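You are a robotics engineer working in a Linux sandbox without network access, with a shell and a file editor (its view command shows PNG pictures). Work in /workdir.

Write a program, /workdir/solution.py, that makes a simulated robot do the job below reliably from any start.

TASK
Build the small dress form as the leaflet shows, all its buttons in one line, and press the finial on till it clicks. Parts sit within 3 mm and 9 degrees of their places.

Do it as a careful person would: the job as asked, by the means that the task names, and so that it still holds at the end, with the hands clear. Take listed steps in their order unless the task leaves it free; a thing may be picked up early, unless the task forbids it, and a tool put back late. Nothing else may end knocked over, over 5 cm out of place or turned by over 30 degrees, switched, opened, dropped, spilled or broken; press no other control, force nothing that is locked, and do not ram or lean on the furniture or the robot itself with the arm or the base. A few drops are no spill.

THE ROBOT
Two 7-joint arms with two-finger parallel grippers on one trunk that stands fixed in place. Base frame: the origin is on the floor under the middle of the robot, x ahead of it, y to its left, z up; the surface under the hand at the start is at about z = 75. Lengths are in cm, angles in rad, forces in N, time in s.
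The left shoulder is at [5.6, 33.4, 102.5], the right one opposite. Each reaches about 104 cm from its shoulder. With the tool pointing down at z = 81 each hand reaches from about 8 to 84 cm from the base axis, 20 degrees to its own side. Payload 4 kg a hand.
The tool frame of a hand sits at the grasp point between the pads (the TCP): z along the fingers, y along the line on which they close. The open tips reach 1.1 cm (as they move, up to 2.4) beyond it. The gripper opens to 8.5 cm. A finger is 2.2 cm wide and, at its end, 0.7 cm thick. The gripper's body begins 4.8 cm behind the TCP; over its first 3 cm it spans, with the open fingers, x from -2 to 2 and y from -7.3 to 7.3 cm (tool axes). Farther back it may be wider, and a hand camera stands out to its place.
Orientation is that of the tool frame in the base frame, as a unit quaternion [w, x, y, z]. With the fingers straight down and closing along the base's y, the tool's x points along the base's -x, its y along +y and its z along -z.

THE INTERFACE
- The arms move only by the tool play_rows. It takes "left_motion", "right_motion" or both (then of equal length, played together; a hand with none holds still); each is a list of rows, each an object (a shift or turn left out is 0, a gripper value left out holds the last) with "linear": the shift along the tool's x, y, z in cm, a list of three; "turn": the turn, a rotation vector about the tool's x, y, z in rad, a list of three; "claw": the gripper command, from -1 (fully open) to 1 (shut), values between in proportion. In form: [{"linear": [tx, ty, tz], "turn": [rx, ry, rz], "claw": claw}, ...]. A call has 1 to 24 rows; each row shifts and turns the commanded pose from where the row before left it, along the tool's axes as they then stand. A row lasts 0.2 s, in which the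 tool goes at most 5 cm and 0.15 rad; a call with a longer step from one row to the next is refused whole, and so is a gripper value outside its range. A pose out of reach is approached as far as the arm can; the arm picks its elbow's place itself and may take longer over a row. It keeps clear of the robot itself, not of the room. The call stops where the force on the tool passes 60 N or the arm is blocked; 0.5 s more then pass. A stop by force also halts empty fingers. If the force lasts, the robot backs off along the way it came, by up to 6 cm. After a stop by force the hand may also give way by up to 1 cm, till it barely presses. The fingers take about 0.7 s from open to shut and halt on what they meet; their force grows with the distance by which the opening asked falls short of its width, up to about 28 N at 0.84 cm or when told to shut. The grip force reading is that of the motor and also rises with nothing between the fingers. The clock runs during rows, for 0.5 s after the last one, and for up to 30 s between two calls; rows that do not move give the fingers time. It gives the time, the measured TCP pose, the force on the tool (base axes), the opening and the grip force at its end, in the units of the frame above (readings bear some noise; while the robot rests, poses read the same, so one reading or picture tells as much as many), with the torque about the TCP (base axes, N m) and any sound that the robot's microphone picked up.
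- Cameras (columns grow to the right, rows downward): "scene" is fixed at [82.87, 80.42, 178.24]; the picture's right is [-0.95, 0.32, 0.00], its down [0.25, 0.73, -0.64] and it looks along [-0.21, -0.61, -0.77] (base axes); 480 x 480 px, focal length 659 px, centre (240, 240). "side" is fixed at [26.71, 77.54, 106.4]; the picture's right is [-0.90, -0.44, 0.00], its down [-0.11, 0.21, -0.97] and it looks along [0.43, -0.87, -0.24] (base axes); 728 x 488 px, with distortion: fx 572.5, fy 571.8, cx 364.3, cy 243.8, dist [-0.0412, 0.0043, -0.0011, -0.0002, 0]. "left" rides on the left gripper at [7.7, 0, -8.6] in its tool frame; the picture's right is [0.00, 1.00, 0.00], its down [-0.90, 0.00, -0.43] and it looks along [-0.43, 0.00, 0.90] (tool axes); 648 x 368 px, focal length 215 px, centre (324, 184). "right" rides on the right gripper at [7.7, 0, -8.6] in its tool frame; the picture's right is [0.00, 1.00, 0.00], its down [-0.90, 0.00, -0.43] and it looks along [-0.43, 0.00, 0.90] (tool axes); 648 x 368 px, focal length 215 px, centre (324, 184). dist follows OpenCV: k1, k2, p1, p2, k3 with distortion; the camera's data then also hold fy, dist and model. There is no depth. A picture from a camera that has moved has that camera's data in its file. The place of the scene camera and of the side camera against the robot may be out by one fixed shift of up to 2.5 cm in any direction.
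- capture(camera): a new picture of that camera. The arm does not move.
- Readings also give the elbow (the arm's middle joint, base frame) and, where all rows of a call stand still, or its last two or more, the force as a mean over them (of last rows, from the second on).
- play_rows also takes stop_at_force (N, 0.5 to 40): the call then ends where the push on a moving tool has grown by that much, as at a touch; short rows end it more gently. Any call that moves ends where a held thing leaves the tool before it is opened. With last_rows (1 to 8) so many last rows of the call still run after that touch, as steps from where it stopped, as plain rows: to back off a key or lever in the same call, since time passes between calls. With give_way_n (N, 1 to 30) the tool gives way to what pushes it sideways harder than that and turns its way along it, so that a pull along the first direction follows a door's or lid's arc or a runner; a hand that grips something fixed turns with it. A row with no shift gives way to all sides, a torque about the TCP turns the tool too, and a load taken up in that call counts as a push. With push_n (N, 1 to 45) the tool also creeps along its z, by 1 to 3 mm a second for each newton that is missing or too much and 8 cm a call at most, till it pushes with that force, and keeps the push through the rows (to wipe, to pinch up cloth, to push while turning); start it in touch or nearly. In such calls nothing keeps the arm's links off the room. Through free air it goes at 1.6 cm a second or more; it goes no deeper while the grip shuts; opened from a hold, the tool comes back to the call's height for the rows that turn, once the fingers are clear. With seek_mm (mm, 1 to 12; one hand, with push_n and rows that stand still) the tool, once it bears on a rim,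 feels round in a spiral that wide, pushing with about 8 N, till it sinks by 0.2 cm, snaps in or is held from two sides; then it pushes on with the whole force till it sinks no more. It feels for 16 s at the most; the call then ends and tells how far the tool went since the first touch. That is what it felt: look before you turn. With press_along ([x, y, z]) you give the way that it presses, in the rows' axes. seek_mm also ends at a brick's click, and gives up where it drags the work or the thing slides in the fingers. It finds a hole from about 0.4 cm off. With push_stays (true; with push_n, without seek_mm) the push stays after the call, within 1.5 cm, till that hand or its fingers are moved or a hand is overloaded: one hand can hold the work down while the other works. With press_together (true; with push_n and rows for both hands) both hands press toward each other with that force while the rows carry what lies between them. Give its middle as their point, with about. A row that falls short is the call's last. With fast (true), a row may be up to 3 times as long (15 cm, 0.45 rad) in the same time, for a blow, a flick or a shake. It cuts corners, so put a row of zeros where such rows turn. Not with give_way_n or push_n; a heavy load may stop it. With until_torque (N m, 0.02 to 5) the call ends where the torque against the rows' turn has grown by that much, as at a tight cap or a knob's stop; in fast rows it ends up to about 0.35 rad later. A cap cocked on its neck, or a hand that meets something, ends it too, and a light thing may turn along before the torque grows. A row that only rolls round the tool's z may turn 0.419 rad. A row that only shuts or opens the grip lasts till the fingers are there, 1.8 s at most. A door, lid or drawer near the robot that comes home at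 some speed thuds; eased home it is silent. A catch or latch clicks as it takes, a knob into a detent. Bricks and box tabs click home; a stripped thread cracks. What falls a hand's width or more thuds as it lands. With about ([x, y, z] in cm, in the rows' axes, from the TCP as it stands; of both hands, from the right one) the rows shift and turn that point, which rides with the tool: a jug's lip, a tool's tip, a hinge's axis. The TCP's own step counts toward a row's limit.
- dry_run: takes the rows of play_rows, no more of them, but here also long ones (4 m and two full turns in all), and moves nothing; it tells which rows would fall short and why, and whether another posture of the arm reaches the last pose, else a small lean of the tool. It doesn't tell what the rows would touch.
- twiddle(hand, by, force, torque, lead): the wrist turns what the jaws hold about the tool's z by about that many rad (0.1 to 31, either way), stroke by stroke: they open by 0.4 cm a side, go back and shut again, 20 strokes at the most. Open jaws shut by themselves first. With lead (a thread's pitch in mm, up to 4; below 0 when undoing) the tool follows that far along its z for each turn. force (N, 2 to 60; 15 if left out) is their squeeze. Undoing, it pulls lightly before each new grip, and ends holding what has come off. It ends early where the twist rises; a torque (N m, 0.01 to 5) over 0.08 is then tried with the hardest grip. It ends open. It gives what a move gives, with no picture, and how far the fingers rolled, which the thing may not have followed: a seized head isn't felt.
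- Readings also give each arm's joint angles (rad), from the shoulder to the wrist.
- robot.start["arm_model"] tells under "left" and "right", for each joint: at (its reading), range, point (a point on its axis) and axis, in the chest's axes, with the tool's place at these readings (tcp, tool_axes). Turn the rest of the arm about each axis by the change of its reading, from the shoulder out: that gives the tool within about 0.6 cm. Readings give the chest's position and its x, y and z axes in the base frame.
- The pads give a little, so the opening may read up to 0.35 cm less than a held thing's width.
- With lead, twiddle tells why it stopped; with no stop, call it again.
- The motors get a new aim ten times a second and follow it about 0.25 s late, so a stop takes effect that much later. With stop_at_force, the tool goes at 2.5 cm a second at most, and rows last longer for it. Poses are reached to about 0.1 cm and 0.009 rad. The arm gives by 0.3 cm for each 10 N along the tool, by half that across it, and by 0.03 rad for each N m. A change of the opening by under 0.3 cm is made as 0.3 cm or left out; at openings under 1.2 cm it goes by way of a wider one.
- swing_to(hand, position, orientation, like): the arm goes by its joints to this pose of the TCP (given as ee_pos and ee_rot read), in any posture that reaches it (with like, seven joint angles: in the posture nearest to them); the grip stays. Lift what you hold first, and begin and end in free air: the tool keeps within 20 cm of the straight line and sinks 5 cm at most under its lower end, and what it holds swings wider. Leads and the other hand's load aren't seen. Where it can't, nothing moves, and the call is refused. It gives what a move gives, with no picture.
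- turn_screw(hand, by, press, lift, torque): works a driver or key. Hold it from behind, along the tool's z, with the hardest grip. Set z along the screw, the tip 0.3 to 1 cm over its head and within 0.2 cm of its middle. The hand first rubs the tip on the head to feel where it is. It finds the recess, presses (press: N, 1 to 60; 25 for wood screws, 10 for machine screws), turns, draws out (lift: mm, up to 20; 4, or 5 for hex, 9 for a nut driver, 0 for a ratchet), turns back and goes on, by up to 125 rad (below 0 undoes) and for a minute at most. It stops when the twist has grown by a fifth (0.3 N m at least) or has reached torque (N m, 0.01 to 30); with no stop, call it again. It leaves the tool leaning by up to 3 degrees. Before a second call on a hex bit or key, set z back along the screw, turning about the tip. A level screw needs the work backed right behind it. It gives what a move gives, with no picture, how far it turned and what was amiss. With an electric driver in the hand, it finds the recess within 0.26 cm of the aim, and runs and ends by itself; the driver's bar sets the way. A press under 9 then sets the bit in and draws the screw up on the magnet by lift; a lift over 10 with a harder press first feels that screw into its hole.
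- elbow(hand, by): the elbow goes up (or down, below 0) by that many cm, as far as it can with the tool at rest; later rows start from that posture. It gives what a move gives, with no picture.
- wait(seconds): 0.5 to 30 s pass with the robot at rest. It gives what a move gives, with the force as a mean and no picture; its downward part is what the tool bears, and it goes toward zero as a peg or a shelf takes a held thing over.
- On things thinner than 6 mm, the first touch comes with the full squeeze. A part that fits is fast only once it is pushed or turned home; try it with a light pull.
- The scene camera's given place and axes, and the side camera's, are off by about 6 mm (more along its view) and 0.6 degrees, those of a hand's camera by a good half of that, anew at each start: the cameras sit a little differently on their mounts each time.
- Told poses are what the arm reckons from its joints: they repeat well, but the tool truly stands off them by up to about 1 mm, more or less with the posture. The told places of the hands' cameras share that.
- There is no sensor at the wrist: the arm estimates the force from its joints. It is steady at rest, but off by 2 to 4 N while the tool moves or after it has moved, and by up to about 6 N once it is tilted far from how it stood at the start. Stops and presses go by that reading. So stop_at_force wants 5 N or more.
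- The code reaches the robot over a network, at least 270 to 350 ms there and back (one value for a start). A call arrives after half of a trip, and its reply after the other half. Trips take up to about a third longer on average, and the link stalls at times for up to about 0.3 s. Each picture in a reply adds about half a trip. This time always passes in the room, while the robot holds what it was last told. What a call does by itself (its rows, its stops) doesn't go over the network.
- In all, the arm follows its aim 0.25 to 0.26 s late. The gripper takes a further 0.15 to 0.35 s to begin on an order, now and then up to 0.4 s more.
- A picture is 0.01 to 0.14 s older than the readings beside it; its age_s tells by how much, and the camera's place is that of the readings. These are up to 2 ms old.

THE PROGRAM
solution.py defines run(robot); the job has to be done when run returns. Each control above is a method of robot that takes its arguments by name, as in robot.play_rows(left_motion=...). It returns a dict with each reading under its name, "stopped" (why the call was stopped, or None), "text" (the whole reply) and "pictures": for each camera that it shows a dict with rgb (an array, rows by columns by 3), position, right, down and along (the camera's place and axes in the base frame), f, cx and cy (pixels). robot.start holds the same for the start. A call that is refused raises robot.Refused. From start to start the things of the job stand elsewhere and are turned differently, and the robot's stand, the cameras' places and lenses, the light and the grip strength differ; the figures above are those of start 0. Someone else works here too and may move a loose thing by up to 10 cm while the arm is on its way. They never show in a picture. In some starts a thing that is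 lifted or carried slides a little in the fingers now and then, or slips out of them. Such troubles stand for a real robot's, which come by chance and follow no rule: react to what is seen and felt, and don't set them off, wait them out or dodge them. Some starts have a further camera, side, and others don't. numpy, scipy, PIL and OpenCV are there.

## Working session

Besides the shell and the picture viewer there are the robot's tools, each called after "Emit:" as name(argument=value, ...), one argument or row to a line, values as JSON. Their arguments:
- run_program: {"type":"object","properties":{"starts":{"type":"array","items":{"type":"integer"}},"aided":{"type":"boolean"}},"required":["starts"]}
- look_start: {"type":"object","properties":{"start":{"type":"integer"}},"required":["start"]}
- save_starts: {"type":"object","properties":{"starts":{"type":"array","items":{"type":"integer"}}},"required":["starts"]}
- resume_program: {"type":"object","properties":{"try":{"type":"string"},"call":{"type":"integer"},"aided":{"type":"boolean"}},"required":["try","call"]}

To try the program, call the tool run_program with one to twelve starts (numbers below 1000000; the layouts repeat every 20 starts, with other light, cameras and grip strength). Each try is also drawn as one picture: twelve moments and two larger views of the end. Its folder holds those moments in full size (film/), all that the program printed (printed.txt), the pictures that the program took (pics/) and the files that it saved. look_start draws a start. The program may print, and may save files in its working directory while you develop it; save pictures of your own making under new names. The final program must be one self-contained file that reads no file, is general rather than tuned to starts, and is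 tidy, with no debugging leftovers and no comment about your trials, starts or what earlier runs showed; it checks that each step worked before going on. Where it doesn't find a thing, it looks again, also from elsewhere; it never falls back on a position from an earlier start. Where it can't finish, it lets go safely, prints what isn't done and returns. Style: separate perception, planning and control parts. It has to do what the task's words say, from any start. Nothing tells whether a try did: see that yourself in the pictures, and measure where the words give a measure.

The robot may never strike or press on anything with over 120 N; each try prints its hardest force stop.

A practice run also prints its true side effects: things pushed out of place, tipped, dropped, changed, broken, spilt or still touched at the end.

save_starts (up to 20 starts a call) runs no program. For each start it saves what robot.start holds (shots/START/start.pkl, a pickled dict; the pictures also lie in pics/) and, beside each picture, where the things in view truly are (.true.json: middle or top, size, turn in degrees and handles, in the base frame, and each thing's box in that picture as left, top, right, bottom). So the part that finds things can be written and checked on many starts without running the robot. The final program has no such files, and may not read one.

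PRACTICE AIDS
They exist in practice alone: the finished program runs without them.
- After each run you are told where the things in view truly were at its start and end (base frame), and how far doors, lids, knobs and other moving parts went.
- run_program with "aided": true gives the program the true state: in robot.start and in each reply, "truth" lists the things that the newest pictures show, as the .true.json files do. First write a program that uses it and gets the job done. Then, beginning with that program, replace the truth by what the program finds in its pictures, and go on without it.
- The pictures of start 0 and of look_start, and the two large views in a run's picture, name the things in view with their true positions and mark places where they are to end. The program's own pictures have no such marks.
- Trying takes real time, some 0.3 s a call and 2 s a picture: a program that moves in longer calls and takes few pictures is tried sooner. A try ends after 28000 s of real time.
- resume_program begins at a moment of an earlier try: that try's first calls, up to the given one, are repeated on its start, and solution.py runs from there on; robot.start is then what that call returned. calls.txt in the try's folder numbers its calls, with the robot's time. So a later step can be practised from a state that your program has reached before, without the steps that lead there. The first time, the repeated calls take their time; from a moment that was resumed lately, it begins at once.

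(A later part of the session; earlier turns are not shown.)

```bash
cd /workdir && cat src/42_plan.py
```

```text
WIDEST = 8.53
LEAN = 1.03
HOVER = 5.0
SKEW = 0.3
MARGINS = (0.7, 0.4, 0.15)
TURNS = (0.0, 0.5, -0.5, 1.0, -1.0)
WRIST_HOME = np.array([38.0, 46.0, 142.0])


def home_pose(chain, axes):
    """Where an arm waits, and changes its posture, with its tool turned this way."""
    return make_pose(WRIST_HOME * [1, chain.sign, 1] + chain.hand * axes[:, 2], axes)


@dataclass
class Grip:
    """A way to take a part: the hand's yaw against the part's own, and its lean."""

    part: Part
    yaw: float
    lean: float

    @cached_property
    def span(self):
        """The part's extent along the line on which the fingers close."""
        across = self.part.points @ heading(self.yaw + np.pi / 2)
        return across.min(), across.max()

    @property
    def width(self):
        return self.span[1] - self.span[0]

    @property
    def skew(self):
        """The angle at which the pads meet the line between their two points of contact."""
        across = heading(self.yaw + np.pi / 2)
        reach = self.part.points @ across
        chord = self.part.points[np.argmax(reach)] - self.part.points[np.argmin(reach)]
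        return np.arccos(min(unit(chord[:2]) @ across[:2], 1.0))

    @property
    def opening(self):
        return round(min(self.width + 1.8, WIDEST), 1)

    def tool(self, pose):
        """The tool's pose for the part at this pose: pads across its middle, just clear of its underside."""
        axes, tip = hand_axes(self.yaw, self.lean), fingertip(self.width)
        middle = axes @ [-1.1 * np.sin(self.lean) / np.sin(LEAN), 0.0, tip - 0.25]
        lowest = axes[2] @ [-1.1 * np.sign(self.lean), 0.0, tip]
        position = np.mean(self.span) * heading(self.yaw + np.pi / 2) - middle
        return pose @ make_pose([*position[:2], self.part.held_from - lowest], axes)

    @property
    def held(self):
        """The part's pose in the tool's frame."""
        return np.linalg.inv(self.tool(np.eye(4)))

    @cached_property
    def loaded(self):
        """The points of the hand with the part in it."""
        return np.vstack([hand_points(self.opening), transform(self.held, self.part.points[::3])])


@dataclass
class Nudge(Grip):
    """Not a grip: the fingertips, a little apart, stand behind the part to slide it toward `course`."""

    course: float
    opening = 1.4

    def tool(self, pose):
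        axes, forward = hand_axes(self.yaw, self.lean), heading(self.course)
        points = hand_points(self.opening) @ axes.T
        lift = 0.5 - points[:, 2].min()
        front = np.max(points[points[:, 2] + lift < self.part.height + 0.3] @ forward)
        back = np.min(self.part.points @ forward) - 0.6
        middle = self.part.points.mean(0) @ heading(self.course + np.pi / 2) * heading(self.course + np.pi / 2)
        return pose @ make_pose(middle + (back - front) * forward + lift * UP, axes)


@dataclass
class Press(Grip):
    """Not a grip: the shut fingers lie level on top of the part, to press it down with their side."""

    opening = 0.0

    @property
    def loaded(self):
        return hand_points(self.opening)

    def tool(self, pose):
        axes = hand_axes(self.yaw, self.lean)
        return pose @ make_pose(self.part.height * UP - axes @ [-1.1, 0.0, fingertip(self.opening) - 1.2], axes)


def sight_poses(chain, grip, stand):
    """Two tool poses from which the camera sees both the held part and the rod, and the one over the rod."""
    over = grip.tool(at_height(stand, TIP + 1.0))
    back, aside = heading(yaw_of(stand) + grip.yaw), over[:3, 1]
    if aside @ (chain.shoulder - over[:3, 3]) < 0:
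        aside = -aside
    return [shifted(over, 2.0 * back + (grip.width / 2 + 6.0) * aside),
            shifted(over, (3.0 + 1.6 * grip.part.radius) * back), over]


@dataclass
class Trip:
    """An arm's way from home to a part at `source`, on with it to `goal`, and back home."""

    task: str
    side: str
    grip: Grip
    source: np.ndarray
    goal: np.ndarray
    posture: np.ndarray
    inward: list
    carry: list
    outward: list


class Space:
    """The room over the table in which a hand may work on one part."""

    def __init__(self, scene, part, margin):
        self.scene, self.part = scene, part
        self.front = GRID[scene.table][:, 0].min() - 5.0
        self.beside_rod = self._surroundings(margin)
        self.near = np.maximum(self.beside_rod, self._form(margin + 0.3))
        self.far = np.maximum(self._surroundings(margin + 0.6), self._form(margin + 1.5))

    @staticmethod
    def _heights(things, margin):
        tops = [(transform(pose, part.points)[:, 2].max() + margin) * footprint(part, pose, margin)
                for part, pose in things]
        return np.max(tops, axis=0) if tops else 0.0

    def _surroundings(self, margin):
        """How high the hand must stay over each cell to clear the clutter and the other loose parts."""
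        clutter = cv2.dilate(np.where(self.scene.clutter > TABLE, self.scene.clutter + margin, 0.0), disc(margin))
        others = [(part, pose) for part, pose in self.scene.lying.items() if part is not self.part]
        return np.maximum(clutter, self._heights(others, margin))

    def _form(self, margin):
        """How high the hand must stay over each cell to clear the stand and what is on it."""
        foot = at_height(self.scene.stand, TABLE)
        built = [(part, self.scene.place_of(part)) for part in self.scene.built]
        return self._heights([(FOOT, foot), (HUB, foot), (BARE_ROD, foot)] + built, margin)

    def admits(self, pose, points, heights=None):
        placed = transform(pose, points)
        return np.all(placed[:, 2] > (self.near if heights is None else heights)[cells(placed)])

    def admits_grip(self, grip, pose):
        tool = grip.tool(pose)
        return self.admits(tool, hand_points(grip.opening)) and self.admits(shifted(tool, HOVER * UP), grip.loaded)

    def _detours(self, a, b):
        """Lists of stops to make between two points: the shorter first, and those off the table last."""
        low = min(a[2], b[2])
        lattice = itertools.product(range(36, 77, 10), range(-40, 41, 10), (low, low + 6, 106))
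        bends = [[np.array(via)] for via in lattice]
        bends.sort(key=lambda vias: np.linalg.norm(np.diff([a, *vias, b], axis=0), axis=1).sum())
        hops = [[end + max(z - end[2], 0) * UP for end in (a, b)] for z in (low + 4, low + 10, 104)]
        exits = [[end + 10 * heading(yaw) + 4 * UP] for yaw in np.pi * np.array([1.0, 0.5, 1.5]) for end in (a, b)]
        return sorted([[]] + bends[:10] + hops[:2] + exits + bends[10:70] + hops[2:],
                      key=lambda vias: any(via[0] < min(self.front, a[0], b[0]) for via in vias))

    def ways(self, start, goal, points, turn=0.0):
        """Up to three free ways, as lists of waypoints, on which the hand turns about the vertical."""
        a, b, found = start[:3, 3], goal[:3, 3], []
        for vias in self._detours(a, b):
            stops = np.array([a, *vias, b])
            shares = np.r_[0, np.cumsum(np.linalg.norm(np.diff(stops, axis=0), axis=1) + 1e-3)]
            shares /= shares[-1]
            marks = np.union1d(shares, np.linspace(0, 1, int(abs(turn) / 2) + 2))[1:]
            waypoints = [make_pose([np.interp(mark, shares, stop) for stop in stops.T],
                                   rotation(mark * turn * UP) @ start[:3, :3]) for mark in marks]
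            if all(self.admits(pose, points, self.near if cdist([pose[:3, 3]], [a, b]).min() < 7 else self.far)
                   for pose in interpolate(start, waypoints, 1.5, 0.12)):
                found.append(waypoints)
                if len(found) == 3:
                    break
        return found


class Planner:
    """Plans trips for one part in the scene as it is now."""

    def __init__(self, scene, part, chains, postures, margin):
        self.scene, self.part, self.chains, self.postures = scene, part, chains, postures
        self.pose = scene.lying.get(part)
        self.space = Space(scene, part, margin)
        self.resting = {side: chains[side].limbs(joints) for side, joints in postures.items()}

    def _follow(self, side, joints, start, waypoints):
        """The arm's joints after it has gone through the waypoints, or None if it can't."""
        chain, other = self.chains[side], self.resting["right" if side == "left" else "left"]
        for pose in interpolate(start, waypoints, 5.0, 0.2):
            joints = chain.follow(joints, pose)
            if joints is None or abs(joints[5]) < 0.25:
                return None
            limbs = chain.limbs(joints)
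            if cdist(limbs, other).min() < 19 or np.any(limbs[:6, 2] - 6 < self.space.far[cells(limbs[:6])]):
                return None
        return joints

    def _take(self, side, joints, start, ways, then=()):
        """The first of the ways that the arm can follow, with its joints after that and the moves `then`."""
        for way in ways if joints is not None else ():
            end = self._follow(side, joints, start, [*way, *then])
            if end is not None:
                return way, end
        return None, None

    def _trip(self, task, side, grip, pose, goal, turn, work):
        """Plan the way to the part at `pose`, the carry to the moves `work`, and the way home from them."""
        chain, tool, empty = self.chains[side], grip.tool(pose), hand_points(grip.opening)
        hover = shifted(tool, HOVER * UP)
        bends = (-1, 1) if grip.lean >= LEAN else (1,)
        postures = [chain.solve(tool, swivel, bend) for swivel in (0.7, 0.35, 1.0, 1.3) for bend in bends]
        postures = [self._take(side, joints, tool, [[hover]])[1] for joints in postures]
        postures = [joints for joints in postures if joints is not None]
        if not postures or not all(chain.reaches(stop) for stop in work):
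            return None
        carries = self.space.ways(hover, work[0], grip.loaded, turn)
        entries, exits = (carries and self.space.ways(end, home_pose(chain, end[:3, :3]), empty)
                          for end in (hover, work[-1]))
        for joints in postures if entries and exits else ():
            carry, done = self._take(side, joints, hover, carries, work[1:])
            outward = self._take(side, done, work[-1], exits)[0]
            inward, posture = self._take(side, joints if outward else None, hover, entries)
            if inward:
                return Trip(task, side, grip, pose, goal, posture, inward[::-1] + [hover], carry, outward)
        return None

    @cached_property
    def stances(self):
        """The arms and grips with which a leaning hand can run the part down the rod, the easiest first."""
        stand, found = self.scene.stand, []
        yaws = (0.0, np.pi) if self.part.keyed else np.linspace(0, 2 * np.pi, 12, endpoint=False)
        for (side, chain), yaw in itertools.product(self.chains.items(), yaws):
            grip = Grip(self.part, yaw, LEAN)
            seated = grip.tool(self.scene.place_of(self.part))
            reach = chain.stretch(seated)
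            strain = abs(reach - 50) + 8 * abs(wrap(yaw_of(stand) + yaw - 2.6 * chain.sign)) + 6 * abs(np.sin(yaw))
            if reach < 69 and self.space.admits(seated, hand_points(grip.opening), self.space.beside_rod):
                found.append((strain, side, grip))
        return [stance[1:] for stance in sorted(found, key=itemgetter(0))[:4]]

    def finishing(self, pose, stances):
        """A trip that takes the part, lying at this pose, to its place on the rod. None if there is none."""
        stand, place = self.scene.stand, self.scene.place_of(self.part)
        turns = [wrap(yaw_of(stand) - yaw_of(pose))] if self.part.keyed else TURNS
        for turn, (side, grip) in itertools.product(turns, stances):
            lying = upright(*pose[:3, 3], yaw_of(stand) - turn)
            if abs(turn) < 1.2 and self.space.admits_grip(grip, lying):
                aside, behind, over = sight_poses(self.chains[side], grip, stand)
                work = [aside, behind, over, grip.tool(place), over, shifted(behind, 4.0 * UP)]
                trip = self._trip("mount", side, grip, lying, place, turn, work)
                if trip:
                    return trip
        return None

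    def direct(self):
        return self.finishing(self.pose, self.stances)

    def pressing(self):
        """A trip that looks at the part, which sits on the rod, and then presses it down."""
        place, options = self.scene.place_of(self.part), []
        for (side, chain), yaw in itertools.product(self.chains.items(), np.arange(24) * np.pi / 12):
            press = Press(self.part, yaw, np.pi / 2)
            strain = abs(chain.stretch(press.tool(place)) - 50) + 8 * abs(wrap(yaw_of(place) + yaw - 2.6 * chain.sign))
            options.append((strain, side, press))
        for _, side, press in sorted(options, key=itemgetter(0)):
            tool = press.tool(place)
            look = nudged(tool, [1.0, -5.0 * self.chains[side].sign, -9.0, 0.0, 0.0, 0.0])
            work = [look, shifted(tool, 2.0 * UP), tool, shifted(tool, HOVER * UP)]
            if all(self.space.admits(pose, press.loaded, self.space.beside_rod) for pose in work):
                trip = self._trip("press", side, press, place, place, 0.0, work)
                if trip:
                    return trip
        return None

    @cached_property
    def upright_grips(self):
        """Grips from above that fit in beside the part's neighbours, as (side, grip), the surest first."""
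        options, leans = [], (0.0, 0.25, -0.25, 0.5, 0.75)
        for (side, chain), step, lean in itertools.product(self.chains.items(), range(24), leans):
            grip = Grip(self.part, step * np.pi / 12, lean)
            reach = chain.stretch(shifted(grip.tool(self.pose), HOVER * UP))
            awry = self.part.oblong * (0 if step % 12 == 0 else 1.5 if step % 6 == 0 else 2 + abs(np.sin(2 * grip.yaw)))
            aside = abs(wrap(yaw_of(self.pose) + grip.yaw - 2.8 * chain.sign))
            if reach < 72 and grip.width < WIDEST - 0.9 and (awry == 0 or grip.skew < SKEW and not self.part.on_side):
                options.append((awry + 2 * abs(lean) + max(reach - 60, 0) / 8 + 0.1 * aside, side, grip))
        options.sort(key=itemgetter(0))
        free = ((side, grip) for _, side, grip in options if self.space.admits_grip(grip, self.pose))
        return list(itertools.islice(free, 8))

    def _free_spots(self, cost, room=0.6):
        """Spots with room for the part, in the order of their cost."""
        free = self.scene.table & (cv2.dilate(self.space.near, disc(self.part.radius + room)) == 0)
        spots = GRID[::5, ::5][free[::5, ::5]]
        return spots[np.argsort(np.linalg.norm(spots - self.pose[:2, 3], axis=1) + cost(spots))]

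    def _handy_yaw(self, side, grip):
        """How the part should lie to be taken in this stance."""
        return yaw_of(self.scene.stand)

    def _stages(self, side, grip):
        """Poses on the table from which the leaning hand can take the part, the handiest first."""
        stand, offered = self.scene.stand, []
        for turn in TURNS:
            for spot in self._free_spots(lambda spots: 0.7 * np.linalg.norm(spots - stand[:2, 3], axis=1)):
                stage = upright(*spot, TABLE, self._handy_yaw(side, grip) - turn)
                if (all(np.linalg.norm(spot - other) > 5 or turn != angle for other, angle in offered)
                        and 33 < self.chains[side].stretch(grip.tool(stage)) < 68
                        and self.space.admits_grip(grip, stage)):
                    offered.append((spot, turn))
                    yield stage

    def _shift(self, stage, keep_yaw):
        """A trip that takes the part from above and sets it down at the stage."""
        least = wrap(yaw_of(stage) - yaw_of(self.pose))
        turns = (least, least - np.copysign(2 * np.pi, least)) if keep_yaw else (0.0, 1.0, -1.0)
        for (side, grip), turn in itertools.product(self.upright_grips, turns):
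            goal = upright(*stage[:3, 3], yaw_of(self.pose) + turn)
            down, over = grip.tool(goal), shifted(grip.tool(goal), HOVER * UP)
            if abs(turn) < 4.2 and self.space.admits_grip(grip, goal):
                trip = self._trip("shift", side, grip, self.pose, goal, turn, [over, down, over])
                if trip:
                    return trip
        return None

    def staging(self):
        """A trip that sets the part down where, and as, it can be taken to the rod. None if there is none."""
        for stance in self.stances if self.upright_grips else ():
            for stage in itertools.islice(self._stages(*stance), 10):
                trip = self.finishing(stage, [stance]) and self._shift(stage, self.part.oblong)
                if trip:
                    return trip
        return None

    def shelvings(self):
        """Trips that set the part down somewhere else, well away from the rod."""
        offered = [self.pose[:2, 3]]
        for spot in self._free_spots(lambda spots: 0.0) if self.upright_grips else ():
            if np.linalg.norm(spot - self.scene.stand[:2, 3]) > 17 and cdist([spot], offered).min() > 7:
                offered.append(spot)
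                trip = self._shift(upright(*spot, TABLE), False)
                if trip:
                    yield trip

    def _slide(self, way, course):
        """A trip that slides the part through these poses."""
        for lean, side, yaw in itertools.product((0.0, 0.25, 0.5), self.chains, (course, course + np.pi)):
            nudge = Nudge(self.part, yaw, lean, course)
            start, end = nudge.tool(way[0]), nudge.tool(way[-1])
            if all(self.space.admits(nudge.tool(pose), hand_points(nudge.opening)) for pose in way):
                work = [shifted(start, HOVER * UP), start, end, shifted(end, HOVER * UP)]
                trip = self._trip("nudge", side, nudge, self.pose, way[-1], 0.0, work)
                if trip:
                    return trip
        return None

    def _slides(self):
        """Trips that slide the part to where the fingers fit round it, each with a planner for going on from there."""
        on_table = cv2.dilate(np.uint8(self.scene.table), disc(4.0))
        courses = sorted(np.arange(24) * np.pi / 12, key=lambda course: abs(np.sin(2 * course)))
        for length, course in itertools.product((3.0, 5.0, 8.0, 11.0), courses):
            way = [nudged(self.pose, [*step * heading(course), 0, 0, 0]) for step in np.arange(0.0, length + 0.1)]
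            if on_table[cells(way[-1][:3, 3])] and all(self.space.admits(pose, self.part.points) for pose in way[1:]):
                there = replace(self.scene, lying={**self.scene.lying, self.part: way[-1]})
                onward = type(self)(there, self.part, self.chains, self.postures, MARGINS[0])
                trip = onward.upright_grips and self._slide(way, course)
                if trip:
                    yield trip, onward

    def nudging(self):
        """A trip that slides the part out of a tight spot. None if there is none."""
        slides = itertools.islice(self._slides(), 6)
        return next((trip for trip, onward in slides if onward.direct() or onward.staging()), None)


class Righter(Planner):
    """Plans trips for a fallen part, which the hand pitches over about the line between its pads.

    A round part is turned by a right angle at a time. A slice is stood on its end, just past its balance.
    """

    @cached_property
    def stances(self):
        if self.part.keyed:
            ways = [(0.0, LEAN), (np.pi, LEAN)]
        elif self.part.on_side:
            ways = [(np.pi, LEAN - np.pi / 2), (0.0, LEAN)]
        else:
            ways = [(yaw, LEAN - np.pi / 2) for yaw in np.arange(6) * np.pi / 3]
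        return [(side, Grip(self.part, *way)) for way in ways for side in self.chains]

    def _handy_yaw(self, side, grip):
        return 2.0 * self.chains[side].sign - grip.yaw

    def _pitched(self, grip, level):
        """The pose in which to let go of the part, for it to come to rest near the pose `level`."""
        pitch = (2.0 if self.part.keyed else np.pi / 2) * -np.sign(grip.lean)
        axes = rotation(pitch * heading(grip.yaw + np.pi / 2))
        foot = 0.55 * self.part.radius * self.part.keyed * heading(grip.yaw)
        goal = level @ make_pose(foot - axes @ self.part.points.mean(0), axes)
        hand = transform(grip.tool(goal), hand_points(grip.opening))
        lowest = min(transform(goal, self.part.points)[:, 2].min(), hand[:, 2].min() - 0.3)
        return shifted(goal, (TABLE - lowest) * UP)

    def _tipping(self, side, grip, pose, spot, turn):
        level = upright(*spot, TABLE, yaw_of(pose) + turn)
        goal = self._pitched(grip, level)
        high, down = grip.tool(shifted(level, 10.0 * UP)), grip.tool(goal)
        over = shifted(down, HOVER * UP)
        if all(self.space.admits(tool, grip.loaded) for tool in interpolate(down, [over, high], 2.0, 0.12)):
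            trip = self._trip("tip", side, grip, pose, goal, turn, [high, over, down, over])
            return trip and replace(trip, carry=trip.carry + [over])
        return None

    @cached_property
    def _roomy_spots(self):
        """A few spots toward the middle of the table with room for the part to topple."""
        middle, spots = GRID[self.scene.table].mean(0), []
        for spot in self._free_spots(lambda spots: 2 * np.linalg.norm(spots - middle, axis=1), 1.5):
            if len(spots) < 6 and all(np.linalg.norm(spot - other) > 6 for other in spots):
                spots.append(spot)
        return spots

    def finishing(self, pose, stances):
        """A trip that turns over the part, lying at this pose. None if there is none."""
        for side, grip in stances:
            if self.chains[side].reaches(grip.tool(pose)) and self.space.admits_grip(grip, pose):
                for turn, spot in itertools.product((0.0, 0.8, -0.8), self._roomy_spots):
                    trip = self._tipping(side, grip, pose, spot, turn)
                    if trip:
                        return trip
        return None


def plan_part(scene, part, chains, postures):
    """The next trip for a part: straight to its task if that can be, else to a better spot on the table."""
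    planner = Righter if part.is_really else Planner
    roomy, snug, tight = (planner(scene, part, chains, postures, margin) for margin in MARGINS)
    return (roomy.direct() or snug.direct() or roomy.staging() or snug.staging() or snug.nudging()
            or tight.direct() or tight.staging() or tight.nudging())


def plan_clearing(scene, other, part, chains, postures):
    """A trip that moves another part aside, to a spot from which it does not hinder this one."""
    for margin in MARGINS:
        for trip in itertools.islice(Planner(scene, other, chains, postures, margin).shelvings(), 3):
            if plan_part(replace(scene, lying={**scene.lying, other: trip.goal}), part, chains, postures):
                return trip
    return None


def plan_trip(scene, part, chains, postures):
    """The next trip of the job. Parts that are in the way, or that the growing form would shut in, go first."""
    def distances(pose):
        return {other: np.linalg.norm((there - pose)[:2, 3])
                for other, there in scene.lying.items() if other is not part}

    if part in scene.built:
        return Planner(scene, part, chains, postures, MARGINS[0]).pressing()
    grown, part = replace(scene, built=scene.built + [part]), scene.as_it_lies(part)
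    if part is None:
        return None
    shut_in = [other for other, distance in distances(scene.stand).items()
               if distance < 17 and not Planner(grown, other, chains, postures, MARGINS[0]).upright_grips]
    neighbours = [other for other, _ in sorted(distances(scene.lying[part]).items(), key=itemgetter(1))[:3]]
    for other in shut_in + [part] + neighbours:
        if other is part:
            trip = plan_part(scene, part, chains, postures)
        else:
            trip = plan_clearing(scene, other, part, chains, postures)
        if trip:
            return trip
    return None
```

```bash
cd /workdir && cat src/60_job.py
```

```text
# ======================================================================================
# The job.
# ======================================================================================

# Where the left hand looks at the table from, as (x, y, z, yaw, lean); the right hand mirrors it.
SURVEYS = [
    [(46, 30, 105, 0.0, 0.0), (54, 18, 104, 1.57, 0.0), (58, 0, 104, 2.2, 0.45),
     (72, 10, 104, 3.14, 0.45), (72, 32, 104, 3.14, 0.45), (52, 30, 104, 3.9, 0.0)],
    [(42, 12, 105, 0.0, 0.0), (50, 44, 104, 1.2, 0.0), (68, 42, 104, 2.6, 0.45),
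     (68, 21, 104, 3.14, 0.45), (54, 4, 104, 3.14, 0.45), (42, 20, 104, 3.14, 0.45)],
]
# Where a hand looks at the rod from: how far beyond it and to its left, as seen from the shoulder.
CLOSE_UPS = [(-10.2, 7.0), (-3.2, 7.0), (-7.2, 0.0), (-3.2, -7.0), (-10.2, -7.0)]


class Job:
    def __init__(self, robot):
        self.robot = robot  #DBG
        self.link = Link(robot)
        self.arms = {side: Arm(self.link, side) for side in ("right", "left")}
        self.scene = Scene()
        self.surveyed = False
        self.setbacks = Counter()

    def go_home(self, arm, yaw):
        """From high above the table, take the posture for looking down with this yaw."""
        arm.move(at_height(arm.pose, max(arm.pose[2, 3], 108.0)))
        arm.move(home_pose(arm.chain, arm.pose[:3, :3]))
        arm.swing(arm.chain.solve(home_pose(arm.chain, hand_axes(yaw * arm.chain.sign)), 0.7, 1))

    def look_around(self, arm, spots):
        """Pictures from the spots. The first ones also tell how the camera sits on the hand."""
        sign, views = arm.chain.sign, []
        self.go_home(arm, 0.3)
        arm.set_fingers(WIDEST)
        for x, y, z, yaw, lean in spots:
            arm.move(make_pose([x, y * sign, z], hand_axes(yaw * sign, lean)))
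            views.append(arm.look())
        arm.move(home_pose(arm.chain, arm.pose[:3, :3]))
        return views

    def survey(self):
        """Find the parts, the stand and the clutter. What is missed is looked for from other spots."""
        views, points = [], []
        for arm in self.arms.values():
            self.go_home(arm, 0.3)
        for spots in SURVEYS:
            for arm in self.arms.values():
                fresh = self.look_around(arm, spots)
                pairs = match_features(fresh)
                if arm.mount is None:
                    arm.mount = calibrate(fresh, pairs)
                views += fresh
                points.append(triangulate(pairs))
            if read_table(self.scene, views, np.vstack(points)):
                break
        note('survey', self.robot_time(), 'missing', [p.name for p in PARTS if not self.scene.as_it_lies(p) and p not in self.scene.built], 'fallen', [(p.name,p.on_side) for p in self.scene.lying if p.is_really])  #DBG
        dump(self, 'survey', views=views, points=points)  #DBG
        if self.scene.stand is None or self.scene.clutter is None:
            raise Setback("the stand was not found")
        self.study_rod()
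        self.surveyed = True

    def study_rod(self):
        """Find from close pictures how the flat rod is turned, and whether a missing part sits on it."""
        scene = self.scene
        foot = scene.stand[:3, 3]
        arm = self.arms["left" if foot[1] > 0 else "right"]
        away = np.arctan2(*(foot - arm.chain.shoulder)[1::-1])
        axes, views = hand_axes(away + np.pi, 0.45), []
        self.go_home(arm, 2.8)
        arm.move(make_pose([50.0, 25.0 * arm.chain.sign, 106.0], axes))
        for ahead, left in CLOSE_UPS:
            pose = make_pose(foot + ahead * heading(away) + left * heading(away + np.pi / 2) + 3.5 * UP, axes)
            if arm.chain.solve(pose, 0.7, 1) is not None:
                arm.move(pose)
                views.append(arm.look())
        arm.move(at_height(arm.pose, 108.0), home_pose(arm.chain, axes))
        fit = fit_rod(scene.built, foot, views)
        note('rod', P(fit.pose), round(fit.match,2), TR('foot'))  #DBG
        dump(self, 'rod', views=views)  #DBG
        if fit.match < 0.4:
            raise Setback("the rod was not seen")
        turn = wrap(2 * (yaw_of(fit.pose) - yaw_of(scene.stand))) / 2
        if any(part.keyed for part in scene.built) and (abs(turn) < 0.12 or not scene.next_part.keyed):
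            turn = 0.0
        scene.stand = upright(*fit.pose[:2, 3], TIP, yaw_of(scene.stand) + turn)
        part = scene.next_part
        if not scene.as_it_lies(part) and part not in scene.built and is_mounted(part, scene.place_of(part), views):
            scene.built.append(part)

    def spot(self, arm, part, expected):
        """Look at a part on the table from close by, and give its pose."""
        view = arm.look()
        score, fit = find_near(part, expected, [view])
        note('  spot', part.name, 'moved', np.round(gap_between(fit.pose, expected),2), 'score', round(score,2), round(fit.match,2), P(fit.pose), TR(part.name))  #DBG
        dump(self, 'spot', views=[view], part=part.name, expected=expected)  #DBG
        distance, angle = gap_between(fit.pose, expected)
        if (score < 0.3 and fit.match < 0.6) or distance > 1.0 or angle > 0.2:
            raise Setback(f"the {part.name} is not where it should be")
        self.scene.lying[part] = upright(*fit.pose[:2, 3], TABLE, yaw_of(fit.pose))
        return self.scene.lying[part]

    def descend(self, arm, tool):
        """Bring the empty hand straight down to this pose."""
        arm.move(shifted(tool, HOVER * UP))
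        if arm.feel(tool) and arm.pose[2, 3] > tool[2, 3] + 0.3:
            note('  blocked at', round(arm.pose[2,3]-tool[2,3],2), arm.read('ft_force'))  #DBG
            raise Setback("something is in the way of the fingers")

    def nudge(self, arm, trip):
        """Slide a part along the table with the fingertips."""
        self.descend(arm, trip.grip.tool(trip.source))
        arm.feel(trip.grip.tool(trip.goal), step=0.3)
        arm.move(shifted(arm.pose, 0.1 * (trip.source - trip.goal)[:3, 3]))
        arm.move(shifted(arm.pose, HOVER * UP))
        self.surveyed = False

    def pick_up(self, arm, grip, tool):
        """Take a part and lift it. After each setback with it the squeeze is a little different."""
        self.descend(arm, tool)
        arm.set_fingers(grip.width - grip.part.squeeze * (1.0, 0.87, 1.2)[self.setbacks[grip.part] % 3])
        note('  grip', round(grip.width,2), arm.opening, arm.read('grasp_force'), arm.read('ft_force'))  #DBG
        if not arm.holding or arm.opening > grip.width + 0.4:
            arm.set_fingers(grip.opening)
            raise Setback(f"the fingers missed the {grip.part.name}")
        arm.retrace(-1)

    def set_down(self, arm, grip, tool):
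        """Lower the held part to the table, let go of it and rise again."""
        mark = len(arm.trail)
        if not arm.feel(shifted(tool, 1.0 * UP)) or arm.pose[2, 3] > tool[2, 3] + 1.2:
            arm.feel(shifted(tool, -0.15 * UP), step=0.2)
        note('  down', np.round((arm.pose - tool)[:3,3],2), arm.read('ft_force'), arm.opening)  #DBG
        arm.set_fingers(grip.opening)
        arm.retrace(mark)

    def put_back(self, arm, grip, tool):
        """Return a part to where it was taken. Fingers that seem empty open low down, in case it hangs in them."""
        if arm.holding:
            self.set_down(arm, grip, tool)
        elif arm.asked_opening < grip.opening:
            arm.feel(shifted(tool, (grip.part.height + 0.5) * UP))
            arm.set_fingers(grip.opening)

    def aim(self, arm, grip):
        """Look at the rod and the held part from two spots. Gives the part's pose in the tool's frame."""
        part, scene, views = grip.part, self.scene, []
        for pose in sight_poses(arm.chain, grip, scene.stand)[:2]:
            arm.move(pose)
            views.append(arm.look())
        held = fit_held(part, grip.held, grip.yaw, views)
        rod = refit_rod(scene.built, scene.stand, views, part, held.pose)
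        note('  held', D(np.linalg.inv(grip.held) @ held.pose), DEBUG['held'], held.count, P(arm.pose @ held.pose), TR(part.name))  #DBG
        note('  stand', P(rod.pose), round(rod.match,2), rod.count, TR('foot'))  #DBG
        dump(self, 'aim', views=views, part=part.name, grip=(grip.yaw, grip.lean))  #DBG
        slide, tip = gap_between(held.pose, grip.held)
        if not arm.holding or slide > 0.9 or tip > 0.28:
            raise Setback(f"the {part.name} has shifted in the fingers")
        if rod.match < 0.4:
            raise Setback("the rod is not where it should be")
        scene.stand = upright(*rod.pose[:2, 3], TIP, yaw_of(scene.stand))
        return held

    def lower(self, arm, grip, held):
        """Run the held part down the rod. Gives the height at which it sticks, or None if it does not."""
        seat = seat_of(grip.part)

        def height():
            return (arm.pose @ held)[2, 3]

        over = at_height(self.scene.stand, TIP + 1.0) @ np.linalg.inv(held)
        arm.move(over, pace=2.0)
        arm.settle()
        arm.feel(shifted(over, (arm.pose - over)[:3, 3] / 2 - 0.5 * UP))
        for level, step, force in ((TIP - 2.8, 0.2, 7), (seat + 0.8, 0.5, 12), (seat - 0.25, 0.2, 7)):
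            level, before = max(level, seat - 0.25), np.inf
            while level + 0.5 < height() < before - 0.15 and arm.holding:
                before = height()
                arm.feel(shifted(arm.pose, (level - before) * UP), step, force)
                note('    at', round(height() - seat,2), round(height(),2), arm.read('ft_force'), arm.opening)  #DBG
            if height() > level + 0.6:
                break
        seated = height() < seat + (0.7 if grip.part is FINIAL else 1.3 if seat < TIP - 4.0 else 0.35)
        return None if seated or not arm.holding else height()

    def thread(self, arm, grip):
        """Run the held part down the rod. If its slot catches on the rod's corners, it is tried a little turned."""
        scene, mark = self.scene, len(arm.trail)
        yaw, twists = yaw_of(scene.stand), itertools.cycle((0.0, 0.08, -0.08))
        try:
            for _ in range(5):
                held = self.aim(arm, grip)
                if held.match > 0.5:
                    stuck = self.lower(arm, grip, held.pose)
                    if stuck is None:
                        yaw = yaw_of(scene.stand)
                        return
                    if grip.part.keyed and TIP - 2.6 < stuck < TIP - 1.0:
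                        scene.stand = upright(*scene.stand[:3, 3], yaw + next(twists))
                note('  RETRY')  #DBG
                arm.retrace(mark)
            raise Setback(f"the {grip.part.name} does not go onto the rod")
        finally:
            scene.stand = upright(*scene.stand[:3, 3], yaw)

    @contextmanager
    def carrying(self, arm, trip):
        """Take up a part and carry it along the trip. After a setback it is put back."""
        grip, part = trip.grip, trip.grip.part
        tool = grip.tool(self.spot(arm, part, trip.source))
        self.pick_up(arm, grip, tool)
        mark = len(arm.trail)
        try:
            if arm.holding:
                arm.move(*trip.carry)
            if not arm.holding:
                raise Setback(f"the {part.name} has slipped out")
            yield
        except Setback:
            self.scene.dropped.add(part.upright)
            arm.retrace(mark)
            self.put_back(arm, grip, tool)
            raise

    def shift(self, arm, trip):
        """Take a part to another spot on the table."""
        with self.carrying(arm, trip):
            self.set_down(arm, trip.grip, trip.grip.tool(trip.goal))
            self.spot(arm, trip.grip.part, trip.goal)

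    def tip(self, arm, trip):
        """Turn a fallen part over. How it then lies has to be seen."""
        with self.carrying(arm, trip):
            self.set_down(arm, trip.grip, trip.grip.tool(trip.goal))
        self.surveyed = False

    def mount(self, arm, trip):
        """Put a part on the rod, let go of it and see that it sits there."""
        grip, part, scene = trip.grip, trip.grip.part, self.scene
        with self.carrying(arm, trip):
            mark, self.link.clicked = len(arm.trail), False
            self.thread(arm, grip)
            arm.set_fingers(grip.opening)
            _, behind, over = sight_poses(arm.chain, grip, scene.stand)
            arm.trail[mark + 1:] = [at_height(arm.pose, over[2, 3])]
            arm.retrace(-1)
            arm.move(shifted(behind, 4.0 * UP))
            view = arm.look()
            dump(self, 'mounted', views=[view], part=part.name)  #DBG
            if not is_mounted(part, scene.place_of(part), [view]):
                raise Setback(f"the {part.name} is not seen on the rod")
        del scene.lying[part]
        scene.built.append(part)

    def press(self, arm, trip):
        """Press the finial down, harder each time, until it is heard to go home."""
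        tool = trip.grip.tool(trip.goal)
        arm.move(*trip.carry)
        view = arm.look()
        dump(self, 'press', views=[view])  #DBG
        if not is_mounted(FINIAL, trip.goal, [view]):
            self.scene.built.remove(FINIAL)
            raise Setback("the finial is not seen on the rod")
        arm.move(shifted(tool, 2.0 * UP))
        arm.feel(shifted(tool, -0.1 * UP), step=0.2)
        note('  touch', (arm.pose-tool)[:3,3], arm.read('ft_force'), arm.opening)  #DBG
        for force in (15, 25, 35, 45):
            if not self.link.clicked:
                arm.push_down(force)
                note('  press', force, (arm.pose-tool)[:3,3], arm.read('ft_force'), self.link.clicked)  #DBG
        arm.ease_off()
        arm.move(shifted(tool, HOVER * UP))
        if not self.link.clicked:
            raise Setback("the finial was not heard to click")

    def make(self, trip):
        """Carry out a trip. After a setback the arm goes home the way it came."""
        arm = self.arms[trip.side]
        dump(self, 'state')  #DBG
        note(self.robot_time(), 'call', self.robot.calls, 'd', COUNT[0], trip.grip.part.name, trip.task, trip.side, 'lean', trip.grip.lean, 'yaw', round(trip.grip.yaw,2), 'to', P(trip.goal))  #DBG
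        try:
            arm.swing(trip.posture)
            arm.set_fingers(trip.grip.opening)
            arm.move(*trip.inward)
            getattr(self, trip.task)(arm, trip)
            arm.move(*trip.outward)
        except Setback:
            arm.retrace()
            raise

    def robot_time(self): return self.link.readings['t']  #DBG

    def advance(self):
        """Plan the next trip and make it."""
        part = self.scene.next_part
        chains = {side: arm.chain for side, arm in self.arms.items()}
        postures = {side: arm.read("joint angles") for side, arm in self.arms.items()}
        trip = plan_trip(self.scene, part, chains, postures)
        if not trip:
            dump(self, 'noplan')  #DBG
            raise Setback(f"no way was found to the {part.name}")
        self.make(trip)

    @property
    def done(self):
        return FINIAL in self.scene.built and self.link.clicked

    def build(self):
        """Make trip after trip. After each setback the table is surveyed anew."""
        steps = Counter()
        self.surveyed = bool(STATE)  #DBG
        while not self.done and steps[self.scene.next_part] < 20 and self.setbacks[self.scene.next_part] < 7:
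            part = self.scene.next_part
            steps[part] += 1
            try:
                (self.advance if self.surveyed else self.survey)()
            except Setback as setback:
                print(f"Setback: {setback}.")
                note('SETBACK', self.robot_time(), setback)  #DBG
                self.setbacks[part] += 1
                self.surveyed = False
        self.report()

    def report(self):
        left = [part.name for part in PARTS if part not in self.scene.built]
        if left:
            print(f"Not done: these parts are not on the rod: {', '.join(left)}.")
        elif not self.done:
            print("Not done: the finial sits on the rod but has not clicked.")
        else:
            print("Done: the form is built and the finial has clicked.")


def run(robot):
    robot = Spy(robot)  #DBG
    if STATE: return restore(Job(robot)).build()  #DBG
    Job(robot).build()
```

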